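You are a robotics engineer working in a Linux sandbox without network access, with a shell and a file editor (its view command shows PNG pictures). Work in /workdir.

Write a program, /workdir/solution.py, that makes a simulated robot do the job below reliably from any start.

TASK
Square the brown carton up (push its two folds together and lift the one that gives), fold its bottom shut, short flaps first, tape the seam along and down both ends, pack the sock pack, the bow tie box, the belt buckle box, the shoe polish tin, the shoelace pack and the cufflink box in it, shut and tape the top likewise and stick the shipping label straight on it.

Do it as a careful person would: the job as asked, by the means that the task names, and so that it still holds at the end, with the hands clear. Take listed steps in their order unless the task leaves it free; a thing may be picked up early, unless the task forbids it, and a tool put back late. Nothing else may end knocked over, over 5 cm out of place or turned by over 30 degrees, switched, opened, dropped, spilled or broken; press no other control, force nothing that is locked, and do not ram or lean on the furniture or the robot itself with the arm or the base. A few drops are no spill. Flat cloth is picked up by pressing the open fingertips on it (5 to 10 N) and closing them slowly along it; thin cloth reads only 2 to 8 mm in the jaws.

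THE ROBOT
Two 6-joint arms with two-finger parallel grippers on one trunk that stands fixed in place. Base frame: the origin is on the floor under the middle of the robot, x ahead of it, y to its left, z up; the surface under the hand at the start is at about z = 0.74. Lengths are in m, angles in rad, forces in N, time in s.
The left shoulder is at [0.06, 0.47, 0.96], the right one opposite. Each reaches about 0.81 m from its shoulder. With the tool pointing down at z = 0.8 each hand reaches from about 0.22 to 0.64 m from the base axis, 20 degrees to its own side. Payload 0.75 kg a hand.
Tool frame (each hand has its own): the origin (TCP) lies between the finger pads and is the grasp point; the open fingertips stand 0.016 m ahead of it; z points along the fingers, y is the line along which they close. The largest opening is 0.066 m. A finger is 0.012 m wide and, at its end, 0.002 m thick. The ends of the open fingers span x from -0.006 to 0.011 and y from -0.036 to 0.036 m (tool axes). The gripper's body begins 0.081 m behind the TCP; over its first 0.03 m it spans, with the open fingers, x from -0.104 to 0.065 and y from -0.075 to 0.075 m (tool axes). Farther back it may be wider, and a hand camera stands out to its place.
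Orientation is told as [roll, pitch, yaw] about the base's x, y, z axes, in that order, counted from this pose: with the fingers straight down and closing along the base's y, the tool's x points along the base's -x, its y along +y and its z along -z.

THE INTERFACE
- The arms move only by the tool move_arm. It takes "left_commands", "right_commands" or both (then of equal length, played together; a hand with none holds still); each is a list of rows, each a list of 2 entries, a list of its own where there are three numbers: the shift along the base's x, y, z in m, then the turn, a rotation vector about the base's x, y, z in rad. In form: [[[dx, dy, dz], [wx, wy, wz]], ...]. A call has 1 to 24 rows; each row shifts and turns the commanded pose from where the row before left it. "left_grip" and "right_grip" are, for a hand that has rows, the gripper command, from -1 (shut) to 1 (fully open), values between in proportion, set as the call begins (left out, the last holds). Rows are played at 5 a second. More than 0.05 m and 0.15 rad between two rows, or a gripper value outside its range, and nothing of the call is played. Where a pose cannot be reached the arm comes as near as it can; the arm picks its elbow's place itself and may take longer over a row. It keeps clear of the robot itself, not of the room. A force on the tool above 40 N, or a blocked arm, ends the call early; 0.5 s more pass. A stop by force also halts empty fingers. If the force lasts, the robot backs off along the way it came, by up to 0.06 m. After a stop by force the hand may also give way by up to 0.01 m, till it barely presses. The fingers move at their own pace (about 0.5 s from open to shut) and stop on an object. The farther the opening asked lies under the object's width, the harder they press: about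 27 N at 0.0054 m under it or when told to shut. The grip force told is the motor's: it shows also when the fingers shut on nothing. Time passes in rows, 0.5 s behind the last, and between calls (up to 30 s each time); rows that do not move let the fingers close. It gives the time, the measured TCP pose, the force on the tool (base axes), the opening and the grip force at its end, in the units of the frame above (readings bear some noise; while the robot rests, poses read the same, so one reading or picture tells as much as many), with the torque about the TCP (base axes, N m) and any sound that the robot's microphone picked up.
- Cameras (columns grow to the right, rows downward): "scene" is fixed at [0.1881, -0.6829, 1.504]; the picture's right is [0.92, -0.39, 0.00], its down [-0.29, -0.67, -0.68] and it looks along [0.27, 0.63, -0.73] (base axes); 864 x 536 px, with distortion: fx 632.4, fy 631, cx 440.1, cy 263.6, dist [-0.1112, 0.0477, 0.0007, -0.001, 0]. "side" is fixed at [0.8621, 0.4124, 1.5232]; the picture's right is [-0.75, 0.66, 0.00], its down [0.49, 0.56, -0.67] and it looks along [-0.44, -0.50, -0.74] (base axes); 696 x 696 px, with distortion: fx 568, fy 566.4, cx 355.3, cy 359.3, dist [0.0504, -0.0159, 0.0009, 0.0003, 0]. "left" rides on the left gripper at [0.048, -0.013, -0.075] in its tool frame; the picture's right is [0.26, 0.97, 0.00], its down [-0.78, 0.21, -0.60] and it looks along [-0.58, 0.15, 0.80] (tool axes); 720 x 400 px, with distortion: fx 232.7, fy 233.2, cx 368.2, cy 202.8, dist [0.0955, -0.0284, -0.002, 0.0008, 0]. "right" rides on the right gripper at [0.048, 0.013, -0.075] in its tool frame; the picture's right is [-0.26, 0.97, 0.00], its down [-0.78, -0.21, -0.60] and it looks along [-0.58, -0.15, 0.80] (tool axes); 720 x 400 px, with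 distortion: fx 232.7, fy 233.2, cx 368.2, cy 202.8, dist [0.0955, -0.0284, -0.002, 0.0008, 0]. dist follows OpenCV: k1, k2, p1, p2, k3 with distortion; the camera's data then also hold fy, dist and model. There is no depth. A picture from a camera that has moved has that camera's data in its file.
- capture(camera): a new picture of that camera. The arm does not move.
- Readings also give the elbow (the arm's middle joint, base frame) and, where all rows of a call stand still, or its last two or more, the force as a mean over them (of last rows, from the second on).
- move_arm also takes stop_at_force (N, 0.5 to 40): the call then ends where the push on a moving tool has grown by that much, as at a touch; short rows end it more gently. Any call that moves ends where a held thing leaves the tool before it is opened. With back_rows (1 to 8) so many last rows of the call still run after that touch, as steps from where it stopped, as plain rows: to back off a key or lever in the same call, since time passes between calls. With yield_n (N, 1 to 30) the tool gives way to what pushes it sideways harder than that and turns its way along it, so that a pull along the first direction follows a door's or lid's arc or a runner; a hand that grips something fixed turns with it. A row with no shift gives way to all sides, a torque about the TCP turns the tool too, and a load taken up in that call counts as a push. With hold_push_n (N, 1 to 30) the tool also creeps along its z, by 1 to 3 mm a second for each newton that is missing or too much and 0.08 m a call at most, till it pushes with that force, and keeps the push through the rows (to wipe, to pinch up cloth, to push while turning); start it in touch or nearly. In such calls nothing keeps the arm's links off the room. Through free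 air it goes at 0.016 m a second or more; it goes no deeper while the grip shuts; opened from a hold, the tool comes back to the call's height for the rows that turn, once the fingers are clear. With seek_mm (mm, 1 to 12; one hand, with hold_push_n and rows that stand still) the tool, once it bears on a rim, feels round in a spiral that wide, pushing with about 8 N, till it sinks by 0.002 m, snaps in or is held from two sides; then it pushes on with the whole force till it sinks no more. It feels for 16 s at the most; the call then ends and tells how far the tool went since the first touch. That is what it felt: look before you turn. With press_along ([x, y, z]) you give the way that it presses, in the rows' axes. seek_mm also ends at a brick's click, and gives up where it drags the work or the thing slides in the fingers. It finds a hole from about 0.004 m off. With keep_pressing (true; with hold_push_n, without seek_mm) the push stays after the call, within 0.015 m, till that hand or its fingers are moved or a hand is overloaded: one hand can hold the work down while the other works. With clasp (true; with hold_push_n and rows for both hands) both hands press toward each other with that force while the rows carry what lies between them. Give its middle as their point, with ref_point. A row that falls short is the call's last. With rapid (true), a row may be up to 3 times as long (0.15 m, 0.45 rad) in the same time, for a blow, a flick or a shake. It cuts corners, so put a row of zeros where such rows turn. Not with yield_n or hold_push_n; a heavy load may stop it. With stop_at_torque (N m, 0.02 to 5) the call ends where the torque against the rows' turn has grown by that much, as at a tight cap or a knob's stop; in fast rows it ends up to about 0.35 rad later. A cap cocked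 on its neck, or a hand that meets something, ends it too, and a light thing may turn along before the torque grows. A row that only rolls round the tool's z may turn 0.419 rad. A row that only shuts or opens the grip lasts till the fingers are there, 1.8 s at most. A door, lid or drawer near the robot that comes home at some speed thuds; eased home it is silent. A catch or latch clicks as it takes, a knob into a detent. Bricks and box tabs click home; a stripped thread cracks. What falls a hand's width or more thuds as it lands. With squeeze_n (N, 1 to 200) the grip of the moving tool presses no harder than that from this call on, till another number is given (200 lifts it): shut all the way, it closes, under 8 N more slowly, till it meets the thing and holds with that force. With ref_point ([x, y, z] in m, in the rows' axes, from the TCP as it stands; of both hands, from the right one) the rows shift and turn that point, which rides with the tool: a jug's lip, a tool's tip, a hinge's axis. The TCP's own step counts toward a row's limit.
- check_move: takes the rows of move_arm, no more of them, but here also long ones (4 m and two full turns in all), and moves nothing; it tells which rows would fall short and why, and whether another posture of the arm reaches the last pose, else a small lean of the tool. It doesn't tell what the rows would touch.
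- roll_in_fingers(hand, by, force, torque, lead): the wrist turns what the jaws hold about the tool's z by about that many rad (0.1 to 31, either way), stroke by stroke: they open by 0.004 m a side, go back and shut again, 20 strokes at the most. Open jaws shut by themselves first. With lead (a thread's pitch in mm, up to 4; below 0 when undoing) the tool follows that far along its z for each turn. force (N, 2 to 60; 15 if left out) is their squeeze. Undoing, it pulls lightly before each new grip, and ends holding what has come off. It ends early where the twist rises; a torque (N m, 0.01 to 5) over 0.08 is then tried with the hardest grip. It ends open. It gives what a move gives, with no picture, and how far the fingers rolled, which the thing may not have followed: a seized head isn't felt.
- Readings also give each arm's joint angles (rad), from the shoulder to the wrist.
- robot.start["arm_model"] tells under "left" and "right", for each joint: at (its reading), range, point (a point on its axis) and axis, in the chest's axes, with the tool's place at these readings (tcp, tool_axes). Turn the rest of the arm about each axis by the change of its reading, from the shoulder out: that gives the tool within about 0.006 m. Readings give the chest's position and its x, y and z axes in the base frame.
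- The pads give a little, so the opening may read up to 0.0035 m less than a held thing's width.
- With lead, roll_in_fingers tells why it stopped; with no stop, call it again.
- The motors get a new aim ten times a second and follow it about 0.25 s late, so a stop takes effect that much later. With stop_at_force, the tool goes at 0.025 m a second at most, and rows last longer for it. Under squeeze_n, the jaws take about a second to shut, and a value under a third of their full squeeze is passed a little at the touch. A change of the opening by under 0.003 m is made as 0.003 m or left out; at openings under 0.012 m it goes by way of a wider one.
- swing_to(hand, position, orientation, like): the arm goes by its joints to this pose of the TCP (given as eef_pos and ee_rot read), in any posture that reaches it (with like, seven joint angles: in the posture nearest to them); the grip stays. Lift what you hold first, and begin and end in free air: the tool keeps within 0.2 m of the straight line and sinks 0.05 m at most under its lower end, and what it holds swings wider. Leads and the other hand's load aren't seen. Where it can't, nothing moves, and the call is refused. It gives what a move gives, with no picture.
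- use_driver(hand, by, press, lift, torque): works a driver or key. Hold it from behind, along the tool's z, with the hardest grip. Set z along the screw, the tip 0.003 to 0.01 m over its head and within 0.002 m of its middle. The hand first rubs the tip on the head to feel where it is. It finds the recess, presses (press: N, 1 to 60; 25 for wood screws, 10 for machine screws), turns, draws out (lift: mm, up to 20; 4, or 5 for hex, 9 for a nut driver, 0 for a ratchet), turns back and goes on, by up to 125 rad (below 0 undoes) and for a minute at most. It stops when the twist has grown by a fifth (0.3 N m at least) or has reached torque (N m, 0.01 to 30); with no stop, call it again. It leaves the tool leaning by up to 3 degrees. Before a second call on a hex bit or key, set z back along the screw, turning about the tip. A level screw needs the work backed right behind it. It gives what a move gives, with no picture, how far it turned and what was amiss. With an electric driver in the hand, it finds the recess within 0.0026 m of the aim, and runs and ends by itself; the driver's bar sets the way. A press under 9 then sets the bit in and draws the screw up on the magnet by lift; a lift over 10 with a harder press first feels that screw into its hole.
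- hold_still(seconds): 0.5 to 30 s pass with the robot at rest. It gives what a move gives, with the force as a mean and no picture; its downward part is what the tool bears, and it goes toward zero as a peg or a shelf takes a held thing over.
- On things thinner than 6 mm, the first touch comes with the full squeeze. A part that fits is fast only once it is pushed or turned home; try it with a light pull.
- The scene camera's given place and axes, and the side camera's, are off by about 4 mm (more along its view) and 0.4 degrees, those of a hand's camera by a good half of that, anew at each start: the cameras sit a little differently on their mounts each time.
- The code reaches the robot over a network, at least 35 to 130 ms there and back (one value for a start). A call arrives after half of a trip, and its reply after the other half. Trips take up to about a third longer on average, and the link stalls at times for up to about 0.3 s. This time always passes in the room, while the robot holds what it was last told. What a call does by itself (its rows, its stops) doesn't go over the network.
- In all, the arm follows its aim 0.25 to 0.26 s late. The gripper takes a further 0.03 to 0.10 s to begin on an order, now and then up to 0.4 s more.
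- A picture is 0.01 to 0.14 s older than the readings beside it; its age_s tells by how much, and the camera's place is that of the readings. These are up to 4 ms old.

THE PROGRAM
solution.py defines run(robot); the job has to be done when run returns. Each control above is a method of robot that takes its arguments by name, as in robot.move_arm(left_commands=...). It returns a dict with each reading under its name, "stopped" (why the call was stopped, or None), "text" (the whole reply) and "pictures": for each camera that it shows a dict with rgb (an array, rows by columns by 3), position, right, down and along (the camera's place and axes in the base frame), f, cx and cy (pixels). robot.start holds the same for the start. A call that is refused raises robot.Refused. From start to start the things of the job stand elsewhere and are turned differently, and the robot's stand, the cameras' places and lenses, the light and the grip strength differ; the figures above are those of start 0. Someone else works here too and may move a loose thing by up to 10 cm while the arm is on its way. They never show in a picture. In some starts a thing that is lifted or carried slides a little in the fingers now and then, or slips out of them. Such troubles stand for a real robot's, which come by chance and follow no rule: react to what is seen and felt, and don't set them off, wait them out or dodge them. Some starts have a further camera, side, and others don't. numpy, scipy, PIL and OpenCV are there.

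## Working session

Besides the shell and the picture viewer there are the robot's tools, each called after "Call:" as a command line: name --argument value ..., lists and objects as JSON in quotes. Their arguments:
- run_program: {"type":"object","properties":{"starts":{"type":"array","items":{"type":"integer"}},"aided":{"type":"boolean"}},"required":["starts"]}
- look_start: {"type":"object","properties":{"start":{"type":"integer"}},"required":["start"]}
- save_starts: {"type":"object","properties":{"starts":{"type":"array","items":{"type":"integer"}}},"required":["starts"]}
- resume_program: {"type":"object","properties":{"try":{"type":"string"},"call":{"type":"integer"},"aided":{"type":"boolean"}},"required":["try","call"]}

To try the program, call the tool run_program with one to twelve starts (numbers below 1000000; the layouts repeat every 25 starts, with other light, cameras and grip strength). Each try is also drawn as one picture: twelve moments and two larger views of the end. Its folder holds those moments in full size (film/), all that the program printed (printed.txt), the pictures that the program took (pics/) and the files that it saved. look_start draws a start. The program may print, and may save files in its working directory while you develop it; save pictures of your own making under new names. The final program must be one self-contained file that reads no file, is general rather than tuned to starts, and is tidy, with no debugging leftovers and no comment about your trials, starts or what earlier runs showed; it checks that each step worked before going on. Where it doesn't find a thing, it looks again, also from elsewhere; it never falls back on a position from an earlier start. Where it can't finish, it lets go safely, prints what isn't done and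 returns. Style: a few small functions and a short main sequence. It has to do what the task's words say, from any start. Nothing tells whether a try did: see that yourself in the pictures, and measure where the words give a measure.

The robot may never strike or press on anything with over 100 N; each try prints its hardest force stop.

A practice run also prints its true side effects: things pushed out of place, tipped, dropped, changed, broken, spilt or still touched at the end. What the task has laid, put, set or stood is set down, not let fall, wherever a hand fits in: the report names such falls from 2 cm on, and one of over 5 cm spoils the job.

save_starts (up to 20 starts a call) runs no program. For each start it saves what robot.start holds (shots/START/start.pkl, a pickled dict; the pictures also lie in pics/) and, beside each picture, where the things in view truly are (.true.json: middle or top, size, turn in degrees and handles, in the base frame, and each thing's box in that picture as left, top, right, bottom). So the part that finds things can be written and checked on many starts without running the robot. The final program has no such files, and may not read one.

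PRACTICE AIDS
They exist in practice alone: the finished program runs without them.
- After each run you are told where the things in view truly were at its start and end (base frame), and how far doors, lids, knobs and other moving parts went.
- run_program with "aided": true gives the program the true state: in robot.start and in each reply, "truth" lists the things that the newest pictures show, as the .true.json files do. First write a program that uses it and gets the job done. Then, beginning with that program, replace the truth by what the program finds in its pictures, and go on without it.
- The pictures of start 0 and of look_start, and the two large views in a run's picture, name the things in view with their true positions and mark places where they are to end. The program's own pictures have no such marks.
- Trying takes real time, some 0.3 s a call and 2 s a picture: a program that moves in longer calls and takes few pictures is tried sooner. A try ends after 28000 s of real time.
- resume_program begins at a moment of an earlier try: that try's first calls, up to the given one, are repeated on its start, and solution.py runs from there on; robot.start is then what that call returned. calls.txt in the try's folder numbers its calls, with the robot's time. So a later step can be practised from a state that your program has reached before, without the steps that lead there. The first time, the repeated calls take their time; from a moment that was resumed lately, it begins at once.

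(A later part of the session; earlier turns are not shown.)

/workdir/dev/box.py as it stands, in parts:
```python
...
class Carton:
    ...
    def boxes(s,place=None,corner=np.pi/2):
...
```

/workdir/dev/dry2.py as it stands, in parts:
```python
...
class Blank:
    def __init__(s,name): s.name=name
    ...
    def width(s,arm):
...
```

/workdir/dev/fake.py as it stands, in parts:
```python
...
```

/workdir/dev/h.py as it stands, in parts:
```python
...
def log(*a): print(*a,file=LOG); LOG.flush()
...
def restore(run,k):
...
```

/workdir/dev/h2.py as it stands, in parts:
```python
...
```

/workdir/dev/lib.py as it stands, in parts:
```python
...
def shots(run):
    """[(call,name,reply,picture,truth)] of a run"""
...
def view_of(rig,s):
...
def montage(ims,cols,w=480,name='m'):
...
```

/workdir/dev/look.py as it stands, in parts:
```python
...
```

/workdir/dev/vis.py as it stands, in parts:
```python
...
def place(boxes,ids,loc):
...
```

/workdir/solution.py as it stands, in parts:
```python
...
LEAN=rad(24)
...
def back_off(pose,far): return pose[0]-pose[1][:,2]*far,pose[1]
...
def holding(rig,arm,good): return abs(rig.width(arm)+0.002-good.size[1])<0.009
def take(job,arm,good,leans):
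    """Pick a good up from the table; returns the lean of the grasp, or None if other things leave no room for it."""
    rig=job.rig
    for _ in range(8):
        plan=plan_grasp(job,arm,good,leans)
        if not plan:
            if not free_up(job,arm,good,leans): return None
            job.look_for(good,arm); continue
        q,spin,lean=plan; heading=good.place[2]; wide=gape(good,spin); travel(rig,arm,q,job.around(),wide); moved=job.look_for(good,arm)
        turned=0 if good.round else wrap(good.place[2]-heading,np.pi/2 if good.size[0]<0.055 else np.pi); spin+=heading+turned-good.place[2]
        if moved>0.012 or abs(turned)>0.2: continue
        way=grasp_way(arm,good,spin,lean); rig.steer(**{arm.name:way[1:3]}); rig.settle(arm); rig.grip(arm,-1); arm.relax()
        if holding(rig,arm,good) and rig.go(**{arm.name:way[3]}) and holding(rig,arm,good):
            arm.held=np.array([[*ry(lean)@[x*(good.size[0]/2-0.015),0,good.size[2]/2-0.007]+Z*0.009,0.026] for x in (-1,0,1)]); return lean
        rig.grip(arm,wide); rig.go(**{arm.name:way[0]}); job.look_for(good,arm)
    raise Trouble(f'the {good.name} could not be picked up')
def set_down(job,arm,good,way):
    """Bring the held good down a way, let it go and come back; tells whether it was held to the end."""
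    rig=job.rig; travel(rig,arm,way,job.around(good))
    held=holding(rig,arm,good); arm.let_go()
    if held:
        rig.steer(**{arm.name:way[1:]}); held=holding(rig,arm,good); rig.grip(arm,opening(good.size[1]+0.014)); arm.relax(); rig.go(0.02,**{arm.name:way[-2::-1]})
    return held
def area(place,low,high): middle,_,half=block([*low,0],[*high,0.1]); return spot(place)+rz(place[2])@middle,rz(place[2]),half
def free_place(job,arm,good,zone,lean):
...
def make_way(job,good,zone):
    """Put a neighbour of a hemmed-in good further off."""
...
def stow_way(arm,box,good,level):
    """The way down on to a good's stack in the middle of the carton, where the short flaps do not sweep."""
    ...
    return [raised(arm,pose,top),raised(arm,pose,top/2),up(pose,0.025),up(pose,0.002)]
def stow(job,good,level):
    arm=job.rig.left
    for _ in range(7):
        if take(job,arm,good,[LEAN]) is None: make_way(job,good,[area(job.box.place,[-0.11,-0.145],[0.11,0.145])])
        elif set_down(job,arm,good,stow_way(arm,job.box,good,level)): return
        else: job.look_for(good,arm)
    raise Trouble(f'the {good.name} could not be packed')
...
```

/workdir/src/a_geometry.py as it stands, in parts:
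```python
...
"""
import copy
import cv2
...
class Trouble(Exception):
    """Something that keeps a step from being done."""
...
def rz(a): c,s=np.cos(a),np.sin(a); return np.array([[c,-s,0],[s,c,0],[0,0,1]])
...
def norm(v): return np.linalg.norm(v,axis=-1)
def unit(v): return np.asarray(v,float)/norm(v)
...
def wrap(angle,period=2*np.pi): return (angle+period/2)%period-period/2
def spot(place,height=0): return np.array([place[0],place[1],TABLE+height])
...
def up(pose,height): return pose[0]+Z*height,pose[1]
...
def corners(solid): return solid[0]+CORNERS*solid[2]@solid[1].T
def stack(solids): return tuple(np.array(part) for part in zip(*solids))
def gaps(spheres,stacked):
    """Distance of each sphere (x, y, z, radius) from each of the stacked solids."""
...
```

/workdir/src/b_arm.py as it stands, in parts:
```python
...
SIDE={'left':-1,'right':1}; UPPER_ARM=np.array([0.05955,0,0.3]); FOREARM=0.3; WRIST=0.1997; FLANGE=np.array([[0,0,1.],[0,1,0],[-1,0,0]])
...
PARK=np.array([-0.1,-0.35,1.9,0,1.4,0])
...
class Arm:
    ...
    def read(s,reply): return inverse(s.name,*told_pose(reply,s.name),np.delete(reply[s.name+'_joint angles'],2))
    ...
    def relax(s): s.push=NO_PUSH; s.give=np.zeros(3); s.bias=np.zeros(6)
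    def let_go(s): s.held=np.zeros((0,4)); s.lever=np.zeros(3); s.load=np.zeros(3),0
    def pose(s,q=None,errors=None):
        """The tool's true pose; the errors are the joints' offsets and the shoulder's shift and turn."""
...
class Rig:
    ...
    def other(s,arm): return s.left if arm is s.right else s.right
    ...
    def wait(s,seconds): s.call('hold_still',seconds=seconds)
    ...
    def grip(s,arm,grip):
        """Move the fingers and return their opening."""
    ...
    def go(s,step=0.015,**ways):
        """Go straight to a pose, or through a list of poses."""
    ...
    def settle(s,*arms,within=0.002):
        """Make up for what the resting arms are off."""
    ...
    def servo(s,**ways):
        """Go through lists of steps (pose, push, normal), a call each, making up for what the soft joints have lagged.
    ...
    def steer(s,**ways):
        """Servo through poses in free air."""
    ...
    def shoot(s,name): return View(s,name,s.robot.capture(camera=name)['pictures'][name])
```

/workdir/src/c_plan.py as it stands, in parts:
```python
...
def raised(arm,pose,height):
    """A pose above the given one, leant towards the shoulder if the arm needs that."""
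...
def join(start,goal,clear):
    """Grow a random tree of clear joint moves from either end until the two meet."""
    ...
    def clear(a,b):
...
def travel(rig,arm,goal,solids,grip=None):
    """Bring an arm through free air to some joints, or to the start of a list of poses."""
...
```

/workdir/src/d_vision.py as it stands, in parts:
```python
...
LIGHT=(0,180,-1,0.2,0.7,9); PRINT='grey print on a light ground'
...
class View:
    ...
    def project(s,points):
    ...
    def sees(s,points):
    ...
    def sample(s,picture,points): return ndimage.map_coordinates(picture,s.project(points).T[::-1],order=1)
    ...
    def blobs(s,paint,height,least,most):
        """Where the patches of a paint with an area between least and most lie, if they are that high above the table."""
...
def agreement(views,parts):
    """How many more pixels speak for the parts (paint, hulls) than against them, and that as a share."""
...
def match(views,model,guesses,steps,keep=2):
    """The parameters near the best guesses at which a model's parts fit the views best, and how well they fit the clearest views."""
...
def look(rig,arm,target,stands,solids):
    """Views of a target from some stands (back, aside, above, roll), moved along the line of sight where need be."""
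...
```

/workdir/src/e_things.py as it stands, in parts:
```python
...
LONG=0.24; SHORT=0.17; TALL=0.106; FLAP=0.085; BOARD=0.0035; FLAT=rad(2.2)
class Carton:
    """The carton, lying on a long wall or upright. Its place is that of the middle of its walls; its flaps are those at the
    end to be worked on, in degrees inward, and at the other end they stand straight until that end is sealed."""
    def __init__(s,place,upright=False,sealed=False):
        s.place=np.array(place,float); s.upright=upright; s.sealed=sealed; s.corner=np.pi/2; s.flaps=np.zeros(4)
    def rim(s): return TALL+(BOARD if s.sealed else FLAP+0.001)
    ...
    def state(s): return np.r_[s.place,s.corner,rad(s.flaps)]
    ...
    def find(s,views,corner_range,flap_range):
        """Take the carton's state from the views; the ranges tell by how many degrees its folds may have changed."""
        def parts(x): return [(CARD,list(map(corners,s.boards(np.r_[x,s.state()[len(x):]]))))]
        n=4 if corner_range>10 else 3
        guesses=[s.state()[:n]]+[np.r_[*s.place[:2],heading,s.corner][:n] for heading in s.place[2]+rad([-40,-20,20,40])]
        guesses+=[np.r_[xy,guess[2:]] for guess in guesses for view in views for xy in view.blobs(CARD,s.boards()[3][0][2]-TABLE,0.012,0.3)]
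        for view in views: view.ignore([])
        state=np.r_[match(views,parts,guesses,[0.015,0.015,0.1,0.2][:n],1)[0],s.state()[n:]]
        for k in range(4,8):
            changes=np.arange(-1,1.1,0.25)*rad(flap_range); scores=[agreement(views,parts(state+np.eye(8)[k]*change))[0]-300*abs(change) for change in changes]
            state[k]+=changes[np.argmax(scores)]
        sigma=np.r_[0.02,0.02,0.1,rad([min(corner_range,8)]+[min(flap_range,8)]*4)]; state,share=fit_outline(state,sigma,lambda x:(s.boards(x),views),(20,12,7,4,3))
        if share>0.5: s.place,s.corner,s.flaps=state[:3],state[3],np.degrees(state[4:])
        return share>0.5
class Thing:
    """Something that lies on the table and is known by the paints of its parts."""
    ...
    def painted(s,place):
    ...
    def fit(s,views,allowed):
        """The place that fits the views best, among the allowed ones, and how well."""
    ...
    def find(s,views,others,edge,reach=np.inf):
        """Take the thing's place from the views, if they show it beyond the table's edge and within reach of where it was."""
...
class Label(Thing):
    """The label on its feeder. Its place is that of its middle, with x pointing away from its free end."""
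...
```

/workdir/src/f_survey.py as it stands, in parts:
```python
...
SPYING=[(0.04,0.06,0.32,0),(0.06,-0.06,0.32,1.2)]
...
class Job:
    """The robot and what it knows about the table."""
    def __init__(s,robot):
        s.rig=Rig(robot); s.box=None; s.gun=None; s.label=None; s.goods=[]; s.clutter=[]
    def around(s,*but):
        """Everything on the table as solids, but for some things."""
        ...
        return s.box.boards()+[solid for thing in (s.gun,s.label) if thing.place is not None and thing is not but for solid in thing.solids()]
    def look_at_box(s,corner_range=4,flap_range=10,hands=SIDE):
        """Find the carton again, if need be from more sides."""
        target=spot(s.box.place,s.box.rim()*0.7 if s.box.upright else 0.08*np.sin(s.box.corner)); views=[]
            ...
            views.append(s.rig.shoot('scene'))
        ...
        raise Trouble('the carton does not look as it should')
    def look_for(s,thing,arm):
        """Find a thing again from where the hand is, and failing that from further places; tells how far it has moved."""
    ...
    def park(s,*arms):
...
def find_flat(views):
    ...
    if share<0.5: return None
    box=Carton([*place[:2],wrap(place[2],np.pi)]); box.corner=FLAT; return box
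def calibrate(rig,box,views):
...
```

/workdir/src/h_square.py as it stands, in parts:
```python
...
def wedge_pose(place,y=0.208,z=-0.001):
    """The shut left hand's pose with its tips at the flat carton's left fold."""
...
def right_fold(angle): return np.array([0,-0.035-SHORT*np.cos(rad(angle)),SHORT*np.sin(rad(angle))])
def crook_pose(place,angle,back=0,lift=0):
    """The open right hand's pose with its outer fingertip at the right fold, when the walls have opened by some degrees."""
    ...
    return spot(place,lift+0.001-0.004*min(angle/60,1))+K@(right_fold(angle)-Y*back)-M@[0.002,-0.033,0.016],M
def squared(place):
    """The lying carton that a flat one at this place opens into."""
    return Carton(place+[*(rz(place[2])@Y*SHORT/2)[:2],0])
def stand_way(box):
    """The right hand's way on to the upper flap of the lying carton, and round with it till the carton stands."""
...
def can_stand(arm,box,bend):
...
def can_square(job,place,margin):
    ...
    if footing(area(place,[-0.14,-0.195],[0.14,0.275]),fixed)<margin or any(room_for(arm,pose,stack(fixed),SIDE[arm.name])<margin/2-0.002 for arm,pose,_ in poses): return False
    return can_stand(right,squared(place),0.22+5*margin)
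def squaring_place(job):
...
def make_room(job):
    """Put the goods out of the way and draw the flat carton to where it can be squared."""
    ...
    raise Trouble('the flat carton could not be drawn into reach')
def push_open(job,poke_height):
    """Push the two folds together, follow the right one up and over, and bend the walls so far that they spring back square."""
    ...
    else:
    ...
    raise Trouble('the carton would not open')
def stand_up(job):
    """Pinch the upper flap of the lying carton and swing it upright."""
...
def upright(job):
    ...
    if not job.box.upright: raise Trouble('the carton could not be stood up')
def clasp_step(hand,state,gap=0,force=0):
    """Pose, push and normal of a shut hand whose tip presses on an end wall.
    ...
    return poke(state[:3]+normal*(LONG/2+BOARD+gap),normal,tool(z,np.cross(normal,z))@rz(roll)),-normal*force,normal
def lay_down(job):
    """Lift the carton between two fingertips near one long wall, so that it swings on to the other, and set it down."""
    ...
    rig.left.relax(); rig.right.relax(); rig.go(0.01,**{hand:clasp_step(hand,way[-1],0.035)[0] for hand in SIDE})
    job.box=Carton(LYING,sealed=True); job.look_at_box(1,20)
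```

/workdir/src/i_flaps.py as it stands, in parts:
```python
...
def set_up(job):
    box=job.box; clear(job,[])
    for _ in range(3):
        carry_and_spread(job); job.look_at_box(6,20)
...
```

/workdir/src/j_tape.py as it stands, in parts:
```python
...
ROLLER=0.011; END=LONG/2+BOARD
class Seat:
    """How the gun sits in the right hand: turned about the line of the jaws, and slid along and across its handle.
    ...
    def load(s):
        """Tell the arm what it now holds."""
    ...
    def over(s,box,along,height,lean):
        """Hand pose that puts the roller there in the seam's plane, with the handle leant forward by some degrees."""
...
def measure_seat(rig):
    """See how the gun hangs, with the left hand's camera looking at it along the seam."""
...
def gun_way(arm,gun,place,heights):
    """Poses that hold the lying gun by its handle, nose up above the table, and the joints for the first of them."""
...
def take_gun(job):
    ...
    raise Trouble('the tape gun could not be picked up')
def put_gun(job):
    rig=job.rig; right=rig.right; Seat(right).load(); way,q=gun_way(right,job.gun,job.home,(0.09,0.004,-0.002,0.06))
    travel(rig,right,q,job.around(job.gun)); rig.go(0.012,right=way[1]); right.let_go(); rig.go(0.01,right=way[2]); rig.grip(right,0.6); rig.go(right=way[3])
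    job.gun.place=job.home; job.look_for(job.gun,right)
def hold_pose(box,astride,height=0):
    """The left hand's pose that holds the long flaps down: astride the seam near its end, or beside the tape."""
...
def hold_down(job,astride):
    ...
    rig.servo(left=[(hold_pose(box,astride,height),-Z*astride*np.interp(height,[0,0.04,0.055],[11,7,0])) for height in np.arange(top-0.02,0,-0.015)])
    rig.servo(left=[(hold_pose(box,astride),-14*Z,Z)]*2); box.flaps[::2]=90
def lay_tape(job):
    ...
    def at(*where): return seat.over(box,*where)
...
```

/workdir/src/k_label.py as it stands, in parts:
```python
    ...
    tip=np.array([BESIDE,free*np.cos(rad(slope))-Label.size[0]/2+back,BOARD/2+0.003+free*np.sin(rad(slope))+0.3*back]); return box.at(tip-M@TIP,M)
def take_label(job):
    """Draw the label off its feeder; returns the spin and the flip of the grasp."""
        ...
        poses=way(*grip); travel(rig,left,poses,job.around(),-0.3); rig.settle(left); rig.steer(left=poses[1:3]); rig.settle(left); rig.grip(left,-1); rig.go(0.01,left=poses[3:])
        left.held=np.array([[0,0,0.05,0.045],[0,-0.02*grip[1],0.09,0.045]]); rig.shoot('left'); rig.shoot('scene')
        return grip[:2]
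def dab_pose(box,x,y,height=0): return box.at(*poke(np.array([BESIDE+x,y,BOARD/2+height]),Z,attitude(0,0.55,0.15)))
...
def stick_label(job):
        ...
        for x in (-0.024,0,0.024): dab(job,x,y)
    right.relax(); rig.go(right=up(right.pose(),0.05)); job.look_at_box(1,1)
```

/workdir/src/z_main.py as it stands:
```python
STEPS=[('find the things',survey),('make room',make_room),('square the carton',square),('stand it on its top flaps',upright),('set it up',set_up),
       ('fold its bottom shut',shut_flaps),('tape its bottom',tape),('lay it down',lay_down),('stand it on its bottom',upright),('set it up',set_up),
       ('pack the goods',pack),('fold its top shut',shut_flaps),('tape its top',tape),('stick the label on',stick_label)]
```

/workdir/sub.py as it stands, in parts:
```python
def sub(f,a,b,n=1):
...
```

View /workdir/v/m.png

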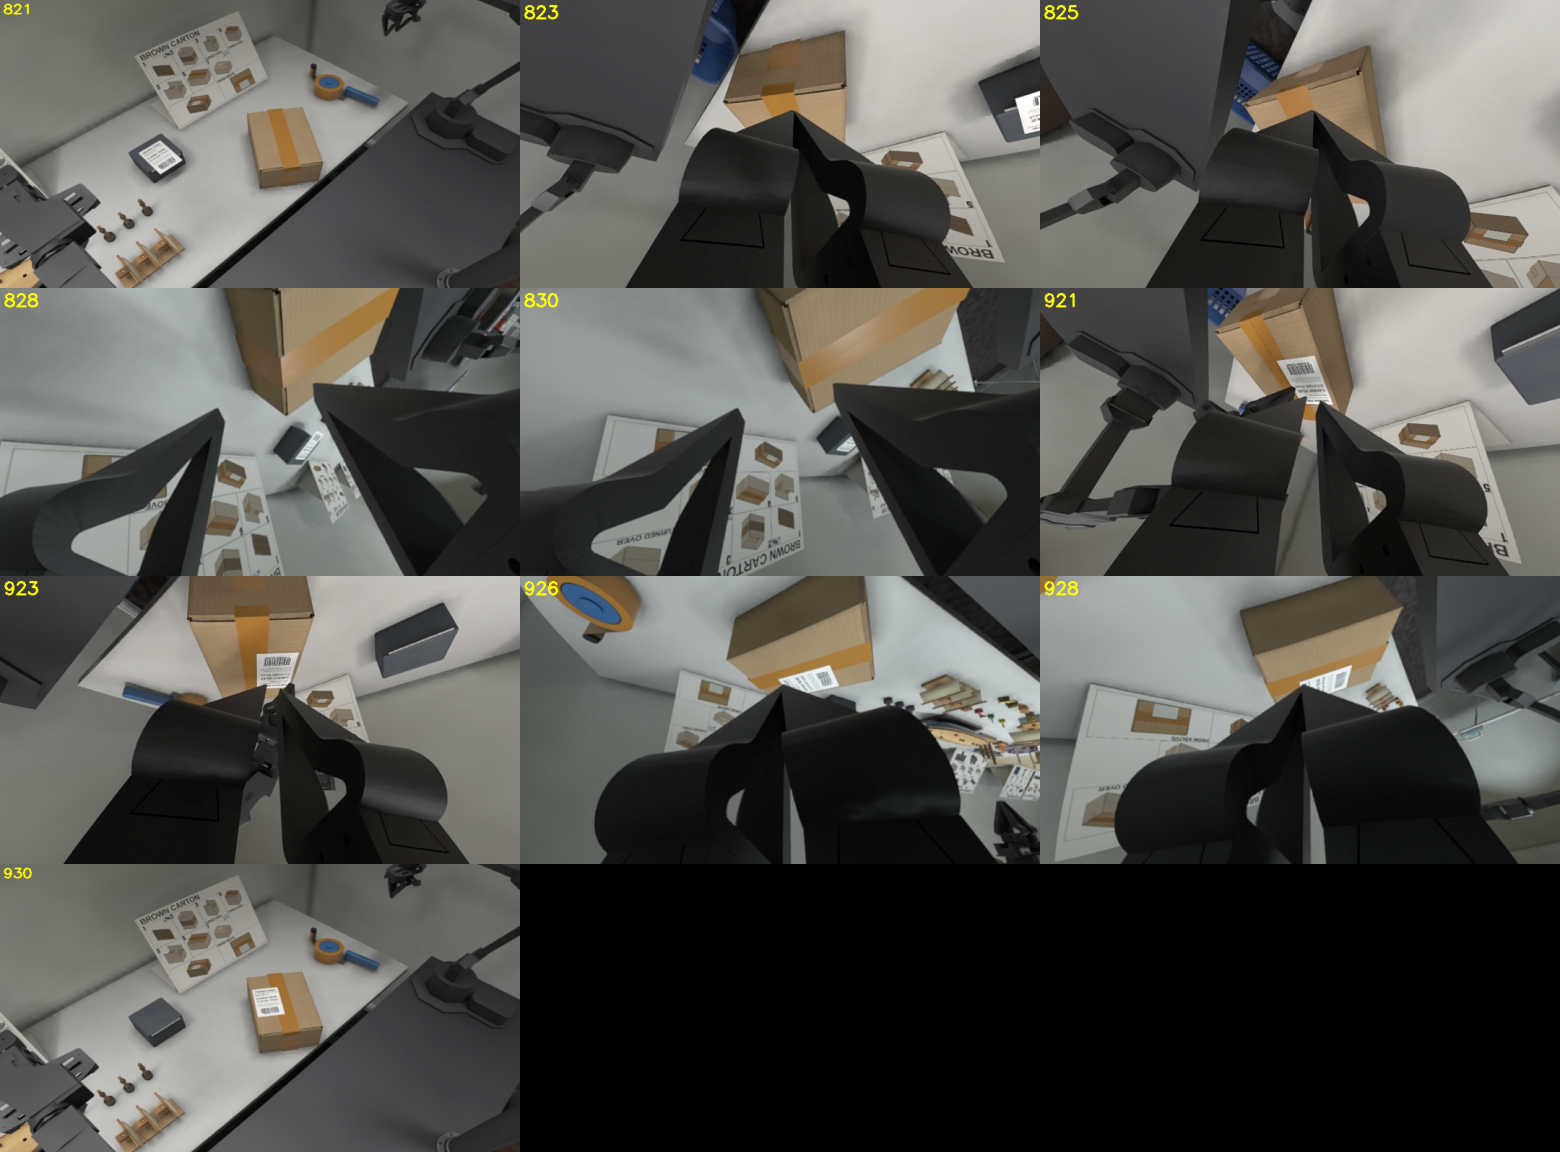

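```bash
cd /workdir; cat > dev/g3.py <<'E'
exec(open('/workdir/dev/lib.py').read())
for run,step,a,b in (('067',7,400,412),('072',13,821,831)):
    job=restore(run,step); box=job.box; views=[view_of(job.rig,s) for s in shots(run) if a<=s[0]<=b]
    line=[(end*END,-d,end*Y) for end,ds in ((-1,(0.05,0.04,0.03,0.02,0.01)),) for d in ds]+[(y,0.002,Z) for y in np.linspace(-0.11,0.11,8)]+[(END,-d,Y) for d in (0.01,0.02,0.03,0.04,0.05)]
    for v in views:
        red,_,blue=cv2.split(np.log(v.colour)); tint=red-blue; out=[]
        for y,z,n in line:
            P=np.array([box.at(np.array([x,y,z]))[0] for x in (-0.06,-0.008,0.008,0.06)]); t=v.sample(tint,P); c=unit(v.position-P[1])@rz(box.place[2])@n
            out.append('  .  ' if c<0.1 or not v.sees(P).all() else '%2d/%2d'%(10*max(t[0],t[3]),10*(min(t[1:3])-max(t[0],t[3]))))
        print(run,v.call,v.name[0],' '.join(out))
E
python3 dev/g3.py; grep -n capture runs/072*/log.txt | sed -n '18,26p'; COLS=2 W=700 python3 dev/look.py 072 13 836-850
```

```text
067 400 r   .     .     .     .     .    4/ 8  4/ 7  4/ 7  4/ 6  4/ 6  4/ 3  4/-3  4/ 5   .     .     .     .     .  
067 402 s   .     .     .     .     .    4/ 9  4/ 8  4/ 8  4/ 8  4/ 8  4/ 8  4/ 8  4/ 7  4/11  5/10  5/10  5/10  5/10
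067 404 l   .     .     .     .     .    0/-1  0/ 0  0/ 0  0/-1  0/ 0  4/-4  4/-4  4/ 8  4/11  4/10  5/10  5/10  4/10
067 406 l   .     .     .     .     .    0/ 0  0/ 0  0/ 0  0/ 0  0/ 0  4/-4  4/-4  4/ 4  4/ 3  4/ 7  4/ 4  4/ 4  4/ 2
067 409 r  5/ 0  5/ 0  5/ 0  5/ 0  5/ 0  4/ 3  4/ 2  4/ 3   .     .     .     .     .     .     .     .     .     .  
067 411 r  5/-2  5/-3  5/-3  5/-3  5/-2  4/ 5  4/ 2  4/ 0   .     .     .     .     .     .     .     .     .     .  
072 821 s   .     .     .     .     .    4/ 9  4/ 8  4/ 8  4/ 8  4/ 8  4/ 8  4/ 7  4/ 7  4/ 8  4/ 5  5/ 0  5/ 0  5/ 0
072 823 l   .     .     .     .     .    0/ 0  0/ 0  0/ 0  0/ 0  0/ 0  4/-5  4/-4  4/ 8  4/ 9  5/ 6  5/ 0  5/ 0  5/ 0
072 825 l   .     .     .     .     .    1/-1  0/ 0  0/ 0  0/ 0  0/ 0  2/-3  4/-4  4/ 5  4/ 3  4/ 1  4/ 0  4/ 0  4/ 0
072 828 r  5/ 0  5/ 0  5/ 0  5/ 0  5/ 1  4/ 0  4/ 2  4/ 4   .     .     .     .     .     .     .     .     .     .  
072 830 r  5/-2  5/-2  5/-2  5/-2  5/ 0  4/ 5  4/ 2  4/ 0   .     .     .     .     .     .     .     .     .     .  
153:830 capture right
157:833 capture left
159:835 capture left
174:849 capture left
175:850 capture scene
246:921 capture left
248:923 capture left
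251:926 capture right
253:928 capture right
```

View /workdir/v/m.png

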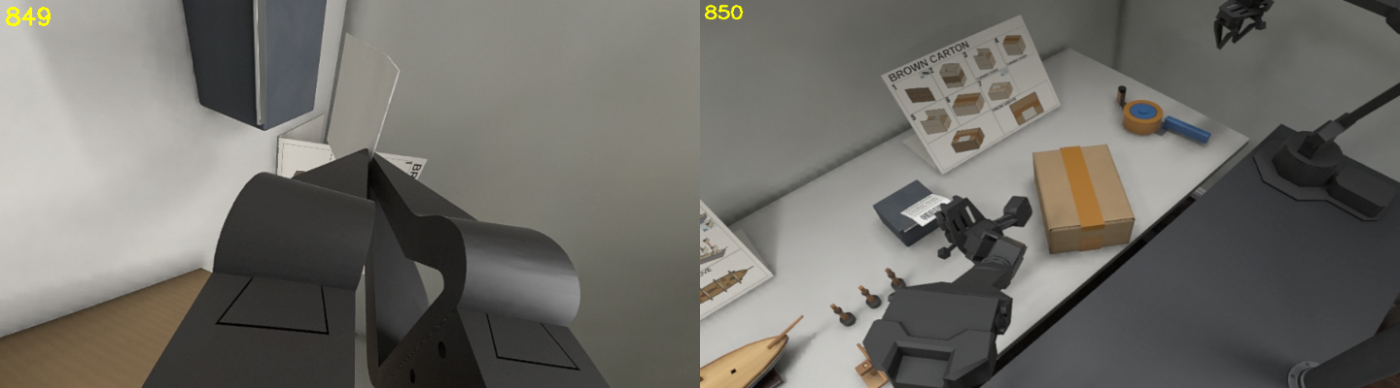

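```bash
cd /workdir; cat > dev/g4.py <<'E'
exec(open('/workdir/dev/lib.py').read())
ims=[]
for run,step,cs in (('067',7,(409,411)),('072',13,(828,830))):
    job=restore(run,step); box=job.box
    for v in [view_of(job.rig,s) for s in shots(run) if s[0] in cs]:
        c=v.project(box.at(np.array([0,-END,-0.03]))[0])[0]; x0,y0=int(c[0]-90),max(0,int(c[1]-75)); im=cv2.resize(v.rgb[y0:y0+150,x0:x0+180,::-1],(720,600),interpolation=cv2.INTER_CUBIC)
        for d in (0.01,0.03,0.05):
            for x in (-0.06,0,0.06): cv2.circle(im,tuple(((v.project(box.at(np.array([x,-END,-d]))[0])[0]-[x0,y0]+.5)*4).astype(int)),3,(0,255,0),1)
        ims.append(im); print(v.position,unit(v.position-box.at(np.array([0,-END,-0.03]))[0])@rz(box.place[2]))
montage(ims,4,450)
E
python3 dev/g4.py
```

```text
[ 0.479 -0.354  1.088] [-0.64  -0.398  0.657]
[ 0.435 -0.301  1.119] [-0.588 -0.17   0.791]
[ 0.506 -0.331  1.007] [-0.522 -0.486  0.701]
[ 0.432 -0.304  1.037] [-0.582 -0.197  0.789]
```

View /workdir/v/m.png

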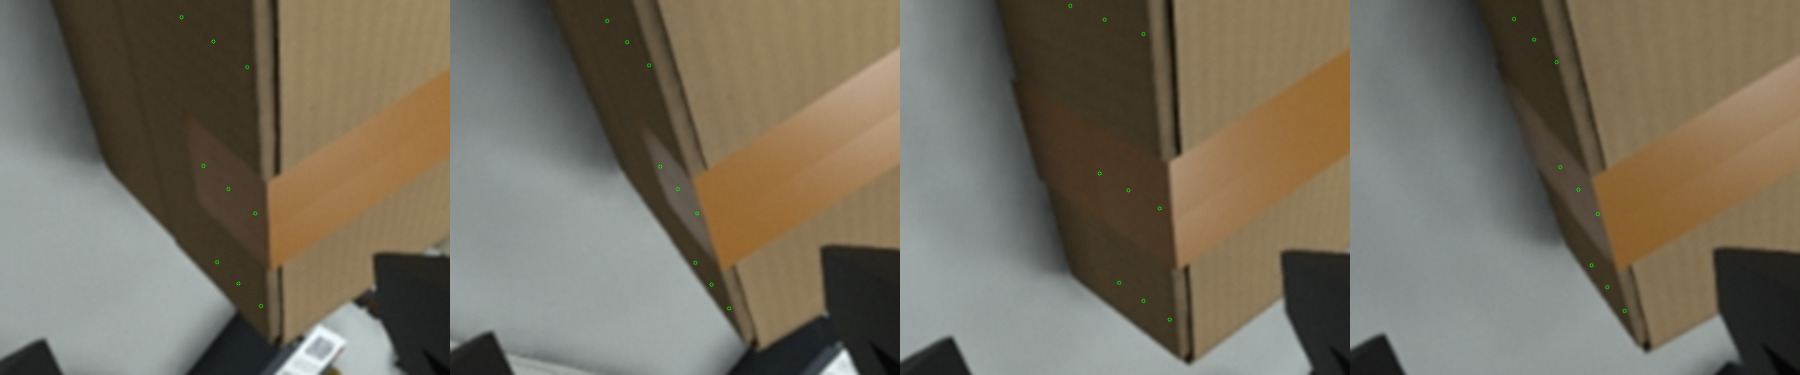

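```bash
cd /workdir; cat > /tmp/e.py <<'E'
exec(open('/workdir/sub.py').read())
def cut(k,a,b,new):
    import glob
    f=glob.glob(f'/workdir/src/{k}*.py')[0]; t=open(f).read(); i=t.index(a); j=t.index(b,i) if b else len(t); open(f,'w').write(t[:i]+new+t[j:])
# ---- taping
cut('j','def put_gun','def hold_pose','''def put_gun(job):
    """Lay the gun back where it was taken from."""
    rig=job.rig; right=rig.right; Seat(right).load(); way,q=gun_way(right,job.gun,job.gun.place,(0.09,0.004,-0.002,0.06))
    travel(rig,right,q,job.around(job.gun)); rig.go(0.012,right=way[1]); right.let_go(); rig.go(0.01,right=way[2]); rig.grip(right,0.6); rig.go(right=way[3]); job.look_for(job.gun,right)
''')
cut('j','    rig.servo(left=[(hold_pose(box,astride),-14*Z,Z)]*2)',None,'''    rig.servo(left=[(hold_pose(box,astride),-Z*(14 if astride else 9),Z)]*2); box.flaps[::2]=90
def brace(rig,force):
    """Have the holding hand also push sideways, against the roller."""
    rig.left.push=force+Z*rig.left.push[2]; return rig.go(left=rig.left.pose())
def lift_hold(job):
    left=job.rig.left; left.relax(); job.rig.go(left=up(left.pose(),0.05)); job.park(left)
def roll_up(rig,at,ahead):
    """Feel for the far end wall, which pries the jaws a little, and roll up it and on to the first half of the seam."""
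    right=rig.right; rig.steer(right=[at(-END-0.03,-0.02,-8),at(-END-0.03,-0.058,-8),at(-END-0.02,-0.058,-8)]); shut=rig.width(right); brace(rig,-2*ahead)
    for reach in np.arange(-END-0.016,-END+0.03,0.004):
        if not rig.servo(right=[(at(reach,-0.058,-8),np.interp(reach+END,[-0.012,0],[0,4])*ahead)]): return False
        if rig.width(right)-shut>0.00025: break
    if not rig.servo(right=[(at(reach+0.001*k,height,-8),np.interp(height,[0,0.012],[4,0])*ahead) for k,height in enumerate(np.linspace(-0.047,0.019,7))]): return False
    right.relax(); rig.steer(right=[at(reach+0.011,0.019,-8)]*2); right.relax()
    return rig.servo(right=[(at(along,ROLLER,np.interp(along,[-0.12,0],[-8,0])),-6*Z,Z) for along in np.r_[reach+0.011,np.linspace(reach+0.011,0.03,9)]])
def roll_down(job,at,ahead):
    """Roll along the rest of the seam while the holding hand changes its place, and down the near end wall."""
    rig=job.rig; right=rig.right; lift_hold(job)
    if not rig.servo(right=[(at(along,ROLLER,np.interp(along,[0.04,0.115],[0,63])),-5*Z,Z) for along in np.linspace(0.045,END-0.008,6)]): return False
    hold_down(job,False); right.bias=np.zeros(6)
    if not rig.servo(right=[(at(END+0.002,ROLLER,63),-3*Z),(at(END+0.012,0.008,63),NO_PUSH),(at(END+0.017,-0.004,63),NO_PUSH)]): return False
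    right.bias=np.zeros(6); brace(rig,4*ahead)
    return rig.servo(right=[(at(END+ROLLER,height,63),-6*ahead,ahead) for height in (-0.004,-0.006,-0.018,-0.031,-0.044,-0.058)])
def lay_tape(job):
    """Roll one strip up the far end wall, along the seam and down the near end wall, and snap it off there."""
    rig=job.rig; right=rig.right; box=job.box; K=rz(box.place[2]); seat=Seat(right)
    def at(*where): return seat.over(box,*where)
    travel(rig,right,[at(-END-0.03,0.03,-8),at(-END-0.03,-0.06,-8),at(-END,ROLLER,-8),at(0,ROLLER,0),at(END,ROLLER,63),at(END+0.03,-0.06,63)],job.around(job.gun))
    seat=measure_seat(rig); laid=roll_up(rig,at,K@Y) and roll_down(job,at,K@Y); right.relax(); brace(rig,NO_PUSH)
    if laid: p,M=at(END+0.04,-0.055,63); rig.go(0.012,right=(p,M)); rig.go(right=(p+K@[-0.11,0.01,0.02],M))
    else: p,M=right.pose(); rig.go(right=(p+K@[-0.11,0,0.05],M))
    lift_hold(job)
def shows_tape(view,points,normal):
    """Whether the two inner ones of four points on a face differ as tape does from the card at the two outer ones."""
    if not view.sees(points).all() or unit(view.position-points[1])@normal<0.15: return False
    colours=np.log(np.column_stack([view.sample(channel,points) for channel in cv2.split(view.colour)])); sides=colours[::3]; change=colours[1:3,None]-sides
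    return bool((sides[:,0]-sides[:,2]>0.2).all() and (norm(change)>0.13).all() and (change[:,:,0]>-0.15).all())
def tape_gaps(box,views):
    """At how many points of the seam, and of the end walls below it, no view shows tape."""
    K=rz(box.place[2]); line=[(along,BOARD/2,Z) for along in np.linspace(-0.11,0.11,12)]+[(end*END,-depth,end*Y) for end in (-1,1) for depth in (0.014,0.024,0.034)]
    rows=[(box.at(np.array([0,along,height]))[0]+np.outer([-0.055,-0.006,0.006,0.055],K@X),K@normal) for along,height,normal in line]
    return sum(not any(shows_tape(view,*row) for view in views) for row in rows)
def taped(job):
    rig=job.rig; box=job.box; job.look_at_box(2,10); views=[rig.shoot('scene')]
    for arm,along,stands in ((rig.left,END,[(0.17,0,0.17,0)]),(rig.right,-END,[(0.05,-0.19,0.13,0)]),(rig.right,-0.03,SPYING),(rig.left,0.03,SPYING),(rig.right,-END,[(0.08,-0.17,0.19,0)])):
        views+=look(rig,arm,box.at(np.array([0,along,-0.01]))[0],stands,job.around()); job.park(arm)
        if not tape_gaps(box,views): return True
    return False
def tape(job):
    for _ in range(3):
        hold_down(job,True); job.look_at_box(2,2,['right']); take_gun(job); lay_tape(job); put_gun(job)
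        if taped(job): return
    raise Trouble('the tape does not cover the seam and both ends')
''')
# ---- hypotheses
sub('e','''        """Take the carton's state from the views; the ranges tell by how many degrees its folds may have changed."""''','''        """Take the carton's state from the views and tell how much card that explains, or 0 if its outline does not fit.
        The ranges tell by how many degrees its folds may have changed."""''')
sub('e','''        if share>0.5: s.place,s.corner,s.flaps=state[:3],state[3],np.degrees(state[4:])
        return share>0.5
''','''        if share<0.5: return 0
        s.place,s.corner,s.flaps=state[:3],state[3],np.degrees(state[4:]); return max(agreement(views,parts(state))[0],1)
''')
sub('e','''    def __init__(s,place,upright=False,sealed=False):
        s.place=np.array(place,float); s.upright=upright; s.sealed=sealed; s.corner=np.pi/2;''','''    def __init__(s,place,upright=False,sealed=False,corner=np.pi/2):
        s.place=np.array(place,float); s.upright=upright; s.sealed=sealed; s.corner=corner;''')
sub('f',"    box=Carton([*place[:2],wrap(place[2],np.pi)]); box.corner=FLAT; return box","    return Carton([*place[:2],wrap(place[2],np.pi)],corner=FLAT)")
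cut('f','    def look_at_box','    def look_for','''    def look_at_box(s,corner_range=4,flap_range=10,hands=SIDE,or_else=()):
        """Find the carton again, if need be from more sides, as it is thought to be or else in one of some other states."""
        target=spot(s.box.place,s.box.rim()*0.7 if s.box.upright else 0.08*np.sin(s.box.corner)); views=[]; boxes=[s.box,*or_else]
        for stands in ([(0.27,0.12,0.25,0),(0.27,-0.12,0.25,0)],[(0.18,0,0.33,0),(0.35,0,0.2,0)]):
            for hand in hands: views+=look(s.rig,s.rig.arms[hand],target,stands,s.around()); s.park(s.rig.arms[hand])
            views.append(s.rig.shoot('scene')); scores=[box.find(views,corner_range,flap_range) for box in boxes]
            if any(scores): s.box=boxes[np.argmax(scores)]; return
            corner_range*=3; flap_range*=2
        raise Trouble('the carton does not look as it should')
    def box_moved(s):
        """Whether the carton, seen from where the hands are, has been moved since it was last looked at."""
        box=copy.deepcopy(s.box); found=box.find([s.rig.shoot(name) for name in ('scene',*SIDE)],0.1,0.1)
        return not found or norm((box.place-s.box.place)*[1,1,0.15])>0.012
''')
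sub('f','s.goods=[]; s.clutter=[]','s.goods=[]; s.packed=[]; s.clutter=[]')
# ---- squaring
sub('h','''def squared(place):
    """The lying carton that a flat one at this place opens into."""
    return Carton(place+[*(rz(place[2])@Y*SHORT/2)[:2],0])
''','''def opened(box,corner=np.pi/2):
    """The lying carton as it is when its walls have turned to another angle."""
    return Carton(box.place+rz(box.place[2])@Y*SHORT/2*(np.cos(box.corner)-np.cos(corner)),corner=corner)
''')
sub('h','can_stand(right,squared(place),','can_stand(right,opened(Carton(place,corner=FLAT)),')
cut('h','def push_open','def stand_up','''def bring_to_folds(job,place,angle,poke_height):
    rig=job.rig; left,right=rig.left,rig.right; near={'left':wedge_pose(place,0.217,0.006),'right':crook_pose(place,angle,0.012,poke_height+0.001)}
    travel(rig,left,[raised(left,near['left'],0.08),near['left']],job.around(),-1)
    travel(rig,right,[up(near['right'],0.08)]+[crook_pose(place,each) for each in np.linspace(angle,135,10)],job.around(),1)
    if job.box_moved(): return False
    rig.go(**near); rig.settle(left,right,within=0.001); rig.go(0.005,left=wedge_pose(place),right=crook_pose(place,angle,0,poke_height-0.001)); left.way[:]=0
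    return True
def push_open(job,poke_height):
    """Push the two folds together, follow the right one up and over, and bend the walls so far that they spring back square."""
    rig=job.rig; left,right=rig.left,rig.right; place=opened(job.box,0).place; K=rz(place[2]); wedge=wedge_pose(place); start=np.degrees(job.box.corner)*(job.box.corner>rad(8))
    def arc(*angles): return [crook_pose(place,angle) for angle in angles]
    if not bring_to_folds(job,place,start,poke_height): return
    for force,angle in [step for step in ((10,2),(22,2),(22,5),(22,10),(16,20),(10,35),(6,50),(4,65),(3,74)) if step[1]>start]:
        right.push=force*K@unit(0.205*Y-right_fold(angle)); left.push=-0.9*right.push*[1,1,0]-Z
        if not rig.go(0.01,left=[wedge]*3,right=crook_pose(place,angle,0,(poke_height-0.007)*(angle<15))): break
    else:
        right.push=K@[0,2,-5]; left.relax(); rig.go(0.01,left=up(wedge,0.002),right=arc(max(start,78))); rig.go(left=[wedge_pose(place,0.255,0.1),raised(left,wedge_pose(place,0.33,0.17),0)]); job.park(left)
        rig.go(0.01,right=arc(84,90,100,110,120,130,135)); rig.wait(20); rig.go(0.01,right=arc(130,120,110,100,90)); job.box=opened(job.box)
    left.relax(); right.relax(); p,M=right.pose(); rig.go(0.01,right=[(p,M),(p+K@[0,-0.04,0.05],M)])
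def square(job):
    for poke_height in (0.007,0.007,0.01,0.005,0.008):
        if job.box.corner<rad(8): make_room(job)
        push_open(job,poke_height); job.look_at_box(90,1,or_else=[opened(job.box,corner) for corner in (FLAT,0.8)])
        if job.box.corner>rad(80): return
    raise Trouble('the carton would not open')
''')
cut('h','def stand_up','def clasp_step','''def swing_up(job):
    """Pinch the upper flap of the lying carton and swing it upright."""
    rig=job.rig; right=rig.right; lying=job.box; way=stand_way(lying)
    travel(rig,right,way,job.around(),0); rig.go(right=way[1]); rig.settle(right)
    if rig.grip(right,-1)>0.0008: rig.go(right=way[2:]); rig.settle(right,within=0.003); job.box=Carton(STOOD,True,lying.sealed,lying.corner)
    rig.grip(right,0); rig.go(right=raised(right,back_off(right.pose(),0.055),0)); job.look_at_box(8,20,or_else=[lying]*job.box.upright)
def stand_up(job):
    for _ in range(4):
        if not job.box.upright: swing_up(job)
    if not job.box.upright: raise Trouble('the carton could not be stood up')
''')
sub('h','def lay_down(job):','def swing_down(job):')
sub('h','''    job.box=Carton(LYING,sealed=True); job.look_at_box(1,20)
''','''    job.box=Carton(LYING,sealed=True); job.look_at_box(1,20,or_else=[box])
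def lay_down(job):
    for _ in range(3):
        if job.box.upright: swing_down(job)
    if job.box.upright: raise Trouble('the carton could not be turned over')
''')
sub('i','''    box=job.box; clear(job,[])
''','''    box=job.box; clear(job,[])
''')
# ---- packing
cut('g','def stow(job',None,'''def is_packed(job,good):
    """Whether the left hand's camera, looking down into the carton, finds the good's paint there."""
    rig=job.rig; box=job.box; inside=stack([area(box.place,[-SHORT/2,-LONG/2],[SHORT/2,LONG/2])]); level=stack_level(job,good)+good.size[2]
    for view in look(rig,rig.left,spot(box.place,level),[(0.05,0,0.25,0)],job.around()):
        if any(gaps(np.array([[*spot(xy,0.01),0]]),inside)[0,0]<0 for xy in view.blobs(good.paint,level,good.patch[2],0.012)): return True
    return False
def stack_level(job,good): return 0.009+sum(other.size[2] for other in job.packed if other.row==good.row)
def stow(job,good):
    arm=job.rig.left
    for _ in range(7):
        if take(job,arm,good,[LEAN]) is None: make_way(job,good,[area(job.box.place,[-0.11,-0.145],[0.11,0.145])]); continue
        held=set_down(job,arm,good,stow_way(arm,job.box,good,stack_level(job,good)))
        if is_packed(job,good) or held: return
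        job.look_for(good,arm)
    raise Trouble(f'the {good.name} could not be packed')
def pack(job):
    while job.goods: stow(job,job.goods[0]); job.packed.append(job.goods.pop(0))
    job.look_at_box()
''')
# ---- label
sub('k',"rig.shoot('left'); rig.shoot('scene')\n        return grip[:2]","""views=[rig.shoot('scene')]+look(rig,left,spot(label.place,label.height),[],[])
        if label_left(job): return grip[:2]
        left.let_go(); rig.grip(left,-0.3)
    raise Trouble('the label could not be taken')""")
sub('k',"; views=[rig.shoot('scene')]+look(rig,left,spot(label.place,label.height),[],[])","")
sub('k','def take_label','''def label_left(job):
    """Whether the feeder shows bare, once the hand is out of the way."""
    rig=job.rig; travel(rig,rig.left,PARK,job.around(job.label)); return agreement([rig.shoot('scene')],job.label.painted(job.label.place)[1:2])[1]<0
def take_label''')
sub('k','''    right.relax(); rig.go(right=up(right.pose(),0.05)); job.look_at_box(1,1)
''','''    right.relax(); rig.go(right=up(right.pose(),0.05))
def check_label(job):
    rig=job.rig; job.look_at_box(1,1); box=job.box; top=box.at(X*BESIDE)[0]; views=look(rig,rig.right,top,SPYING,job.around()); job.park()
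    def model(x): return [(LIGHT,[corners((*box.at(np.array([x[0],x[1],BOARD/2]),rz(x[2])),np.r_[Label.size[::-1]/2,0]))])]
    (_,_,askew),share=match(views+[rig.shoot('scene')],model,[(BESIDE,0,0)],[0.005,0.005,0.05])
    if share<0.5: raise Trouble('the label does not show on the carton')
    if abs(askew)>rad(5): raise Trouble(f'the label sits {np.degrees(abs(askew)):.0f} degrees askew')
''')
open('src/z_main.py','w').write('''SECTION='The job'
STEPS=[('find the things',survey),('square the carton',square),('stand it bottom up',stand_up),('spread the bottom flaps',set_up),('fold the bottom shut',shut_flaps),('tape the bottom',tape),
       ('lay it down',lay_down),('stand it top up',stand_up),('spread the top flaps',set_up),('pack the goods',pack),('fold the top shut',shut_flaps),('tape the top',tape),
       ('stick the label on',stick_label),('check the label',check_label)]
def withdraw(job):
    """Put back whatever the hands hold, and take them away from the table."""
    rig=job.rig; left,right=rig.left,rig.right
    with contextlib.suppress(Exception):
        if len(right.held) and rig.width(right)>0.012: put_gun(job)
    with contextlib.suppress(Exception):
        if job.carried: put_back(job)
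    for arm in (left,right):
        with contextlib.suppress(Exception): arm.let_go(); arm.relax(); rig.grip(arm,max(arm.grip,0)); job.park(arm)
def do(job,step):
    """Do a step; if it meets trouble, take the hands away, look afresh and try it once more."""
    try: step(job)
    except (Trouble,job.rig.robot.Refused):
        withdraw(job)
        if job.box: job.look_at_box(10,30)
        step(job)
def run(robot):
    job=Job(robot)
    for done,(_,step) in enumerate(STEPS):
        try: do(job,step)
        except Exception as trouble: print(f'Stopped because {trouble}. Not done:',', '.join(name for name,_ in STEPS[done:])); break
    withdraw(job)
''')
sub('a','import copy','import contextlib\nimport copy')
sub('f','s.packed=[]; ','s.packed=[]; s.carried=None; ')
sub('g',"for x in (-1,0,1)]); return lean","for x in (-1,0,1)]); job.carried=good,way; return lean")
sub('g',"    held=holding(rig,arm,good); arm.let_go()\n","    held=holding(rig,arm,good); arm.let_go(); job.carried=None\n")
sub('g','def area(','''def put_back(job):
    """Set the carried good down where it was taken from."""
    good,way=job.carried; set_down(job,job.rig.left,good,way[:3])
def area(''')
E
python3 /tmp/e.py; cat sub.py; grep -n "RESUME\|STEPS\|step(job)" dev/h.py dev/dry2.py; cat dry
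```

```text
def sub(f,a,b,n=1):
    import glob
    f=glob.glob('/workdir/src/'+f+'*.py')[0] if len(f)==1 else '/workdir/'+f
    s=open(f).read(); assert s.count(a)>=1 and (n==0 or s.count(a)==n),(f,s.count(a),a); open(f,'w').write(s.replace(a,b))
dev/h.py:74:    if RESUME: job=restore(*RESUME); job.rig.robot=robot; first=RESUME[1]
dev/h.py:77:    for k in range(first,min(len(STEPS),STOP)):
dev/h.py:78:        name,step=STEPS[k]; checkpoint(job,k); log('## STEP',k,name,'at call',COUNT[0],f'{time.time()-t0:.0f}s')
dev/h.py:79:        try: step(job)
dev/dry2.py:35:        for n,(name,step) in list(enumerate(STEPS))[1:last+1]:
dev/dry2.py:36:            try: step(job)
#!/bin/bash
# dry [LAST]: all layouts
cd /workdir; export LAST=${1:-99}
python3 dev/dry2.py 0 1 2 3 4 5 6 7 8 9 10 11 12 > /tmp/d1.txt 2>&1 &  python3 dev/dry2.py 13 14 15 16 17 18 19 20 21 22 23 24 > /tmp/d2.txt 2>&1; wait; cat /tmp/d1.txt /tmp/d2.txt
```

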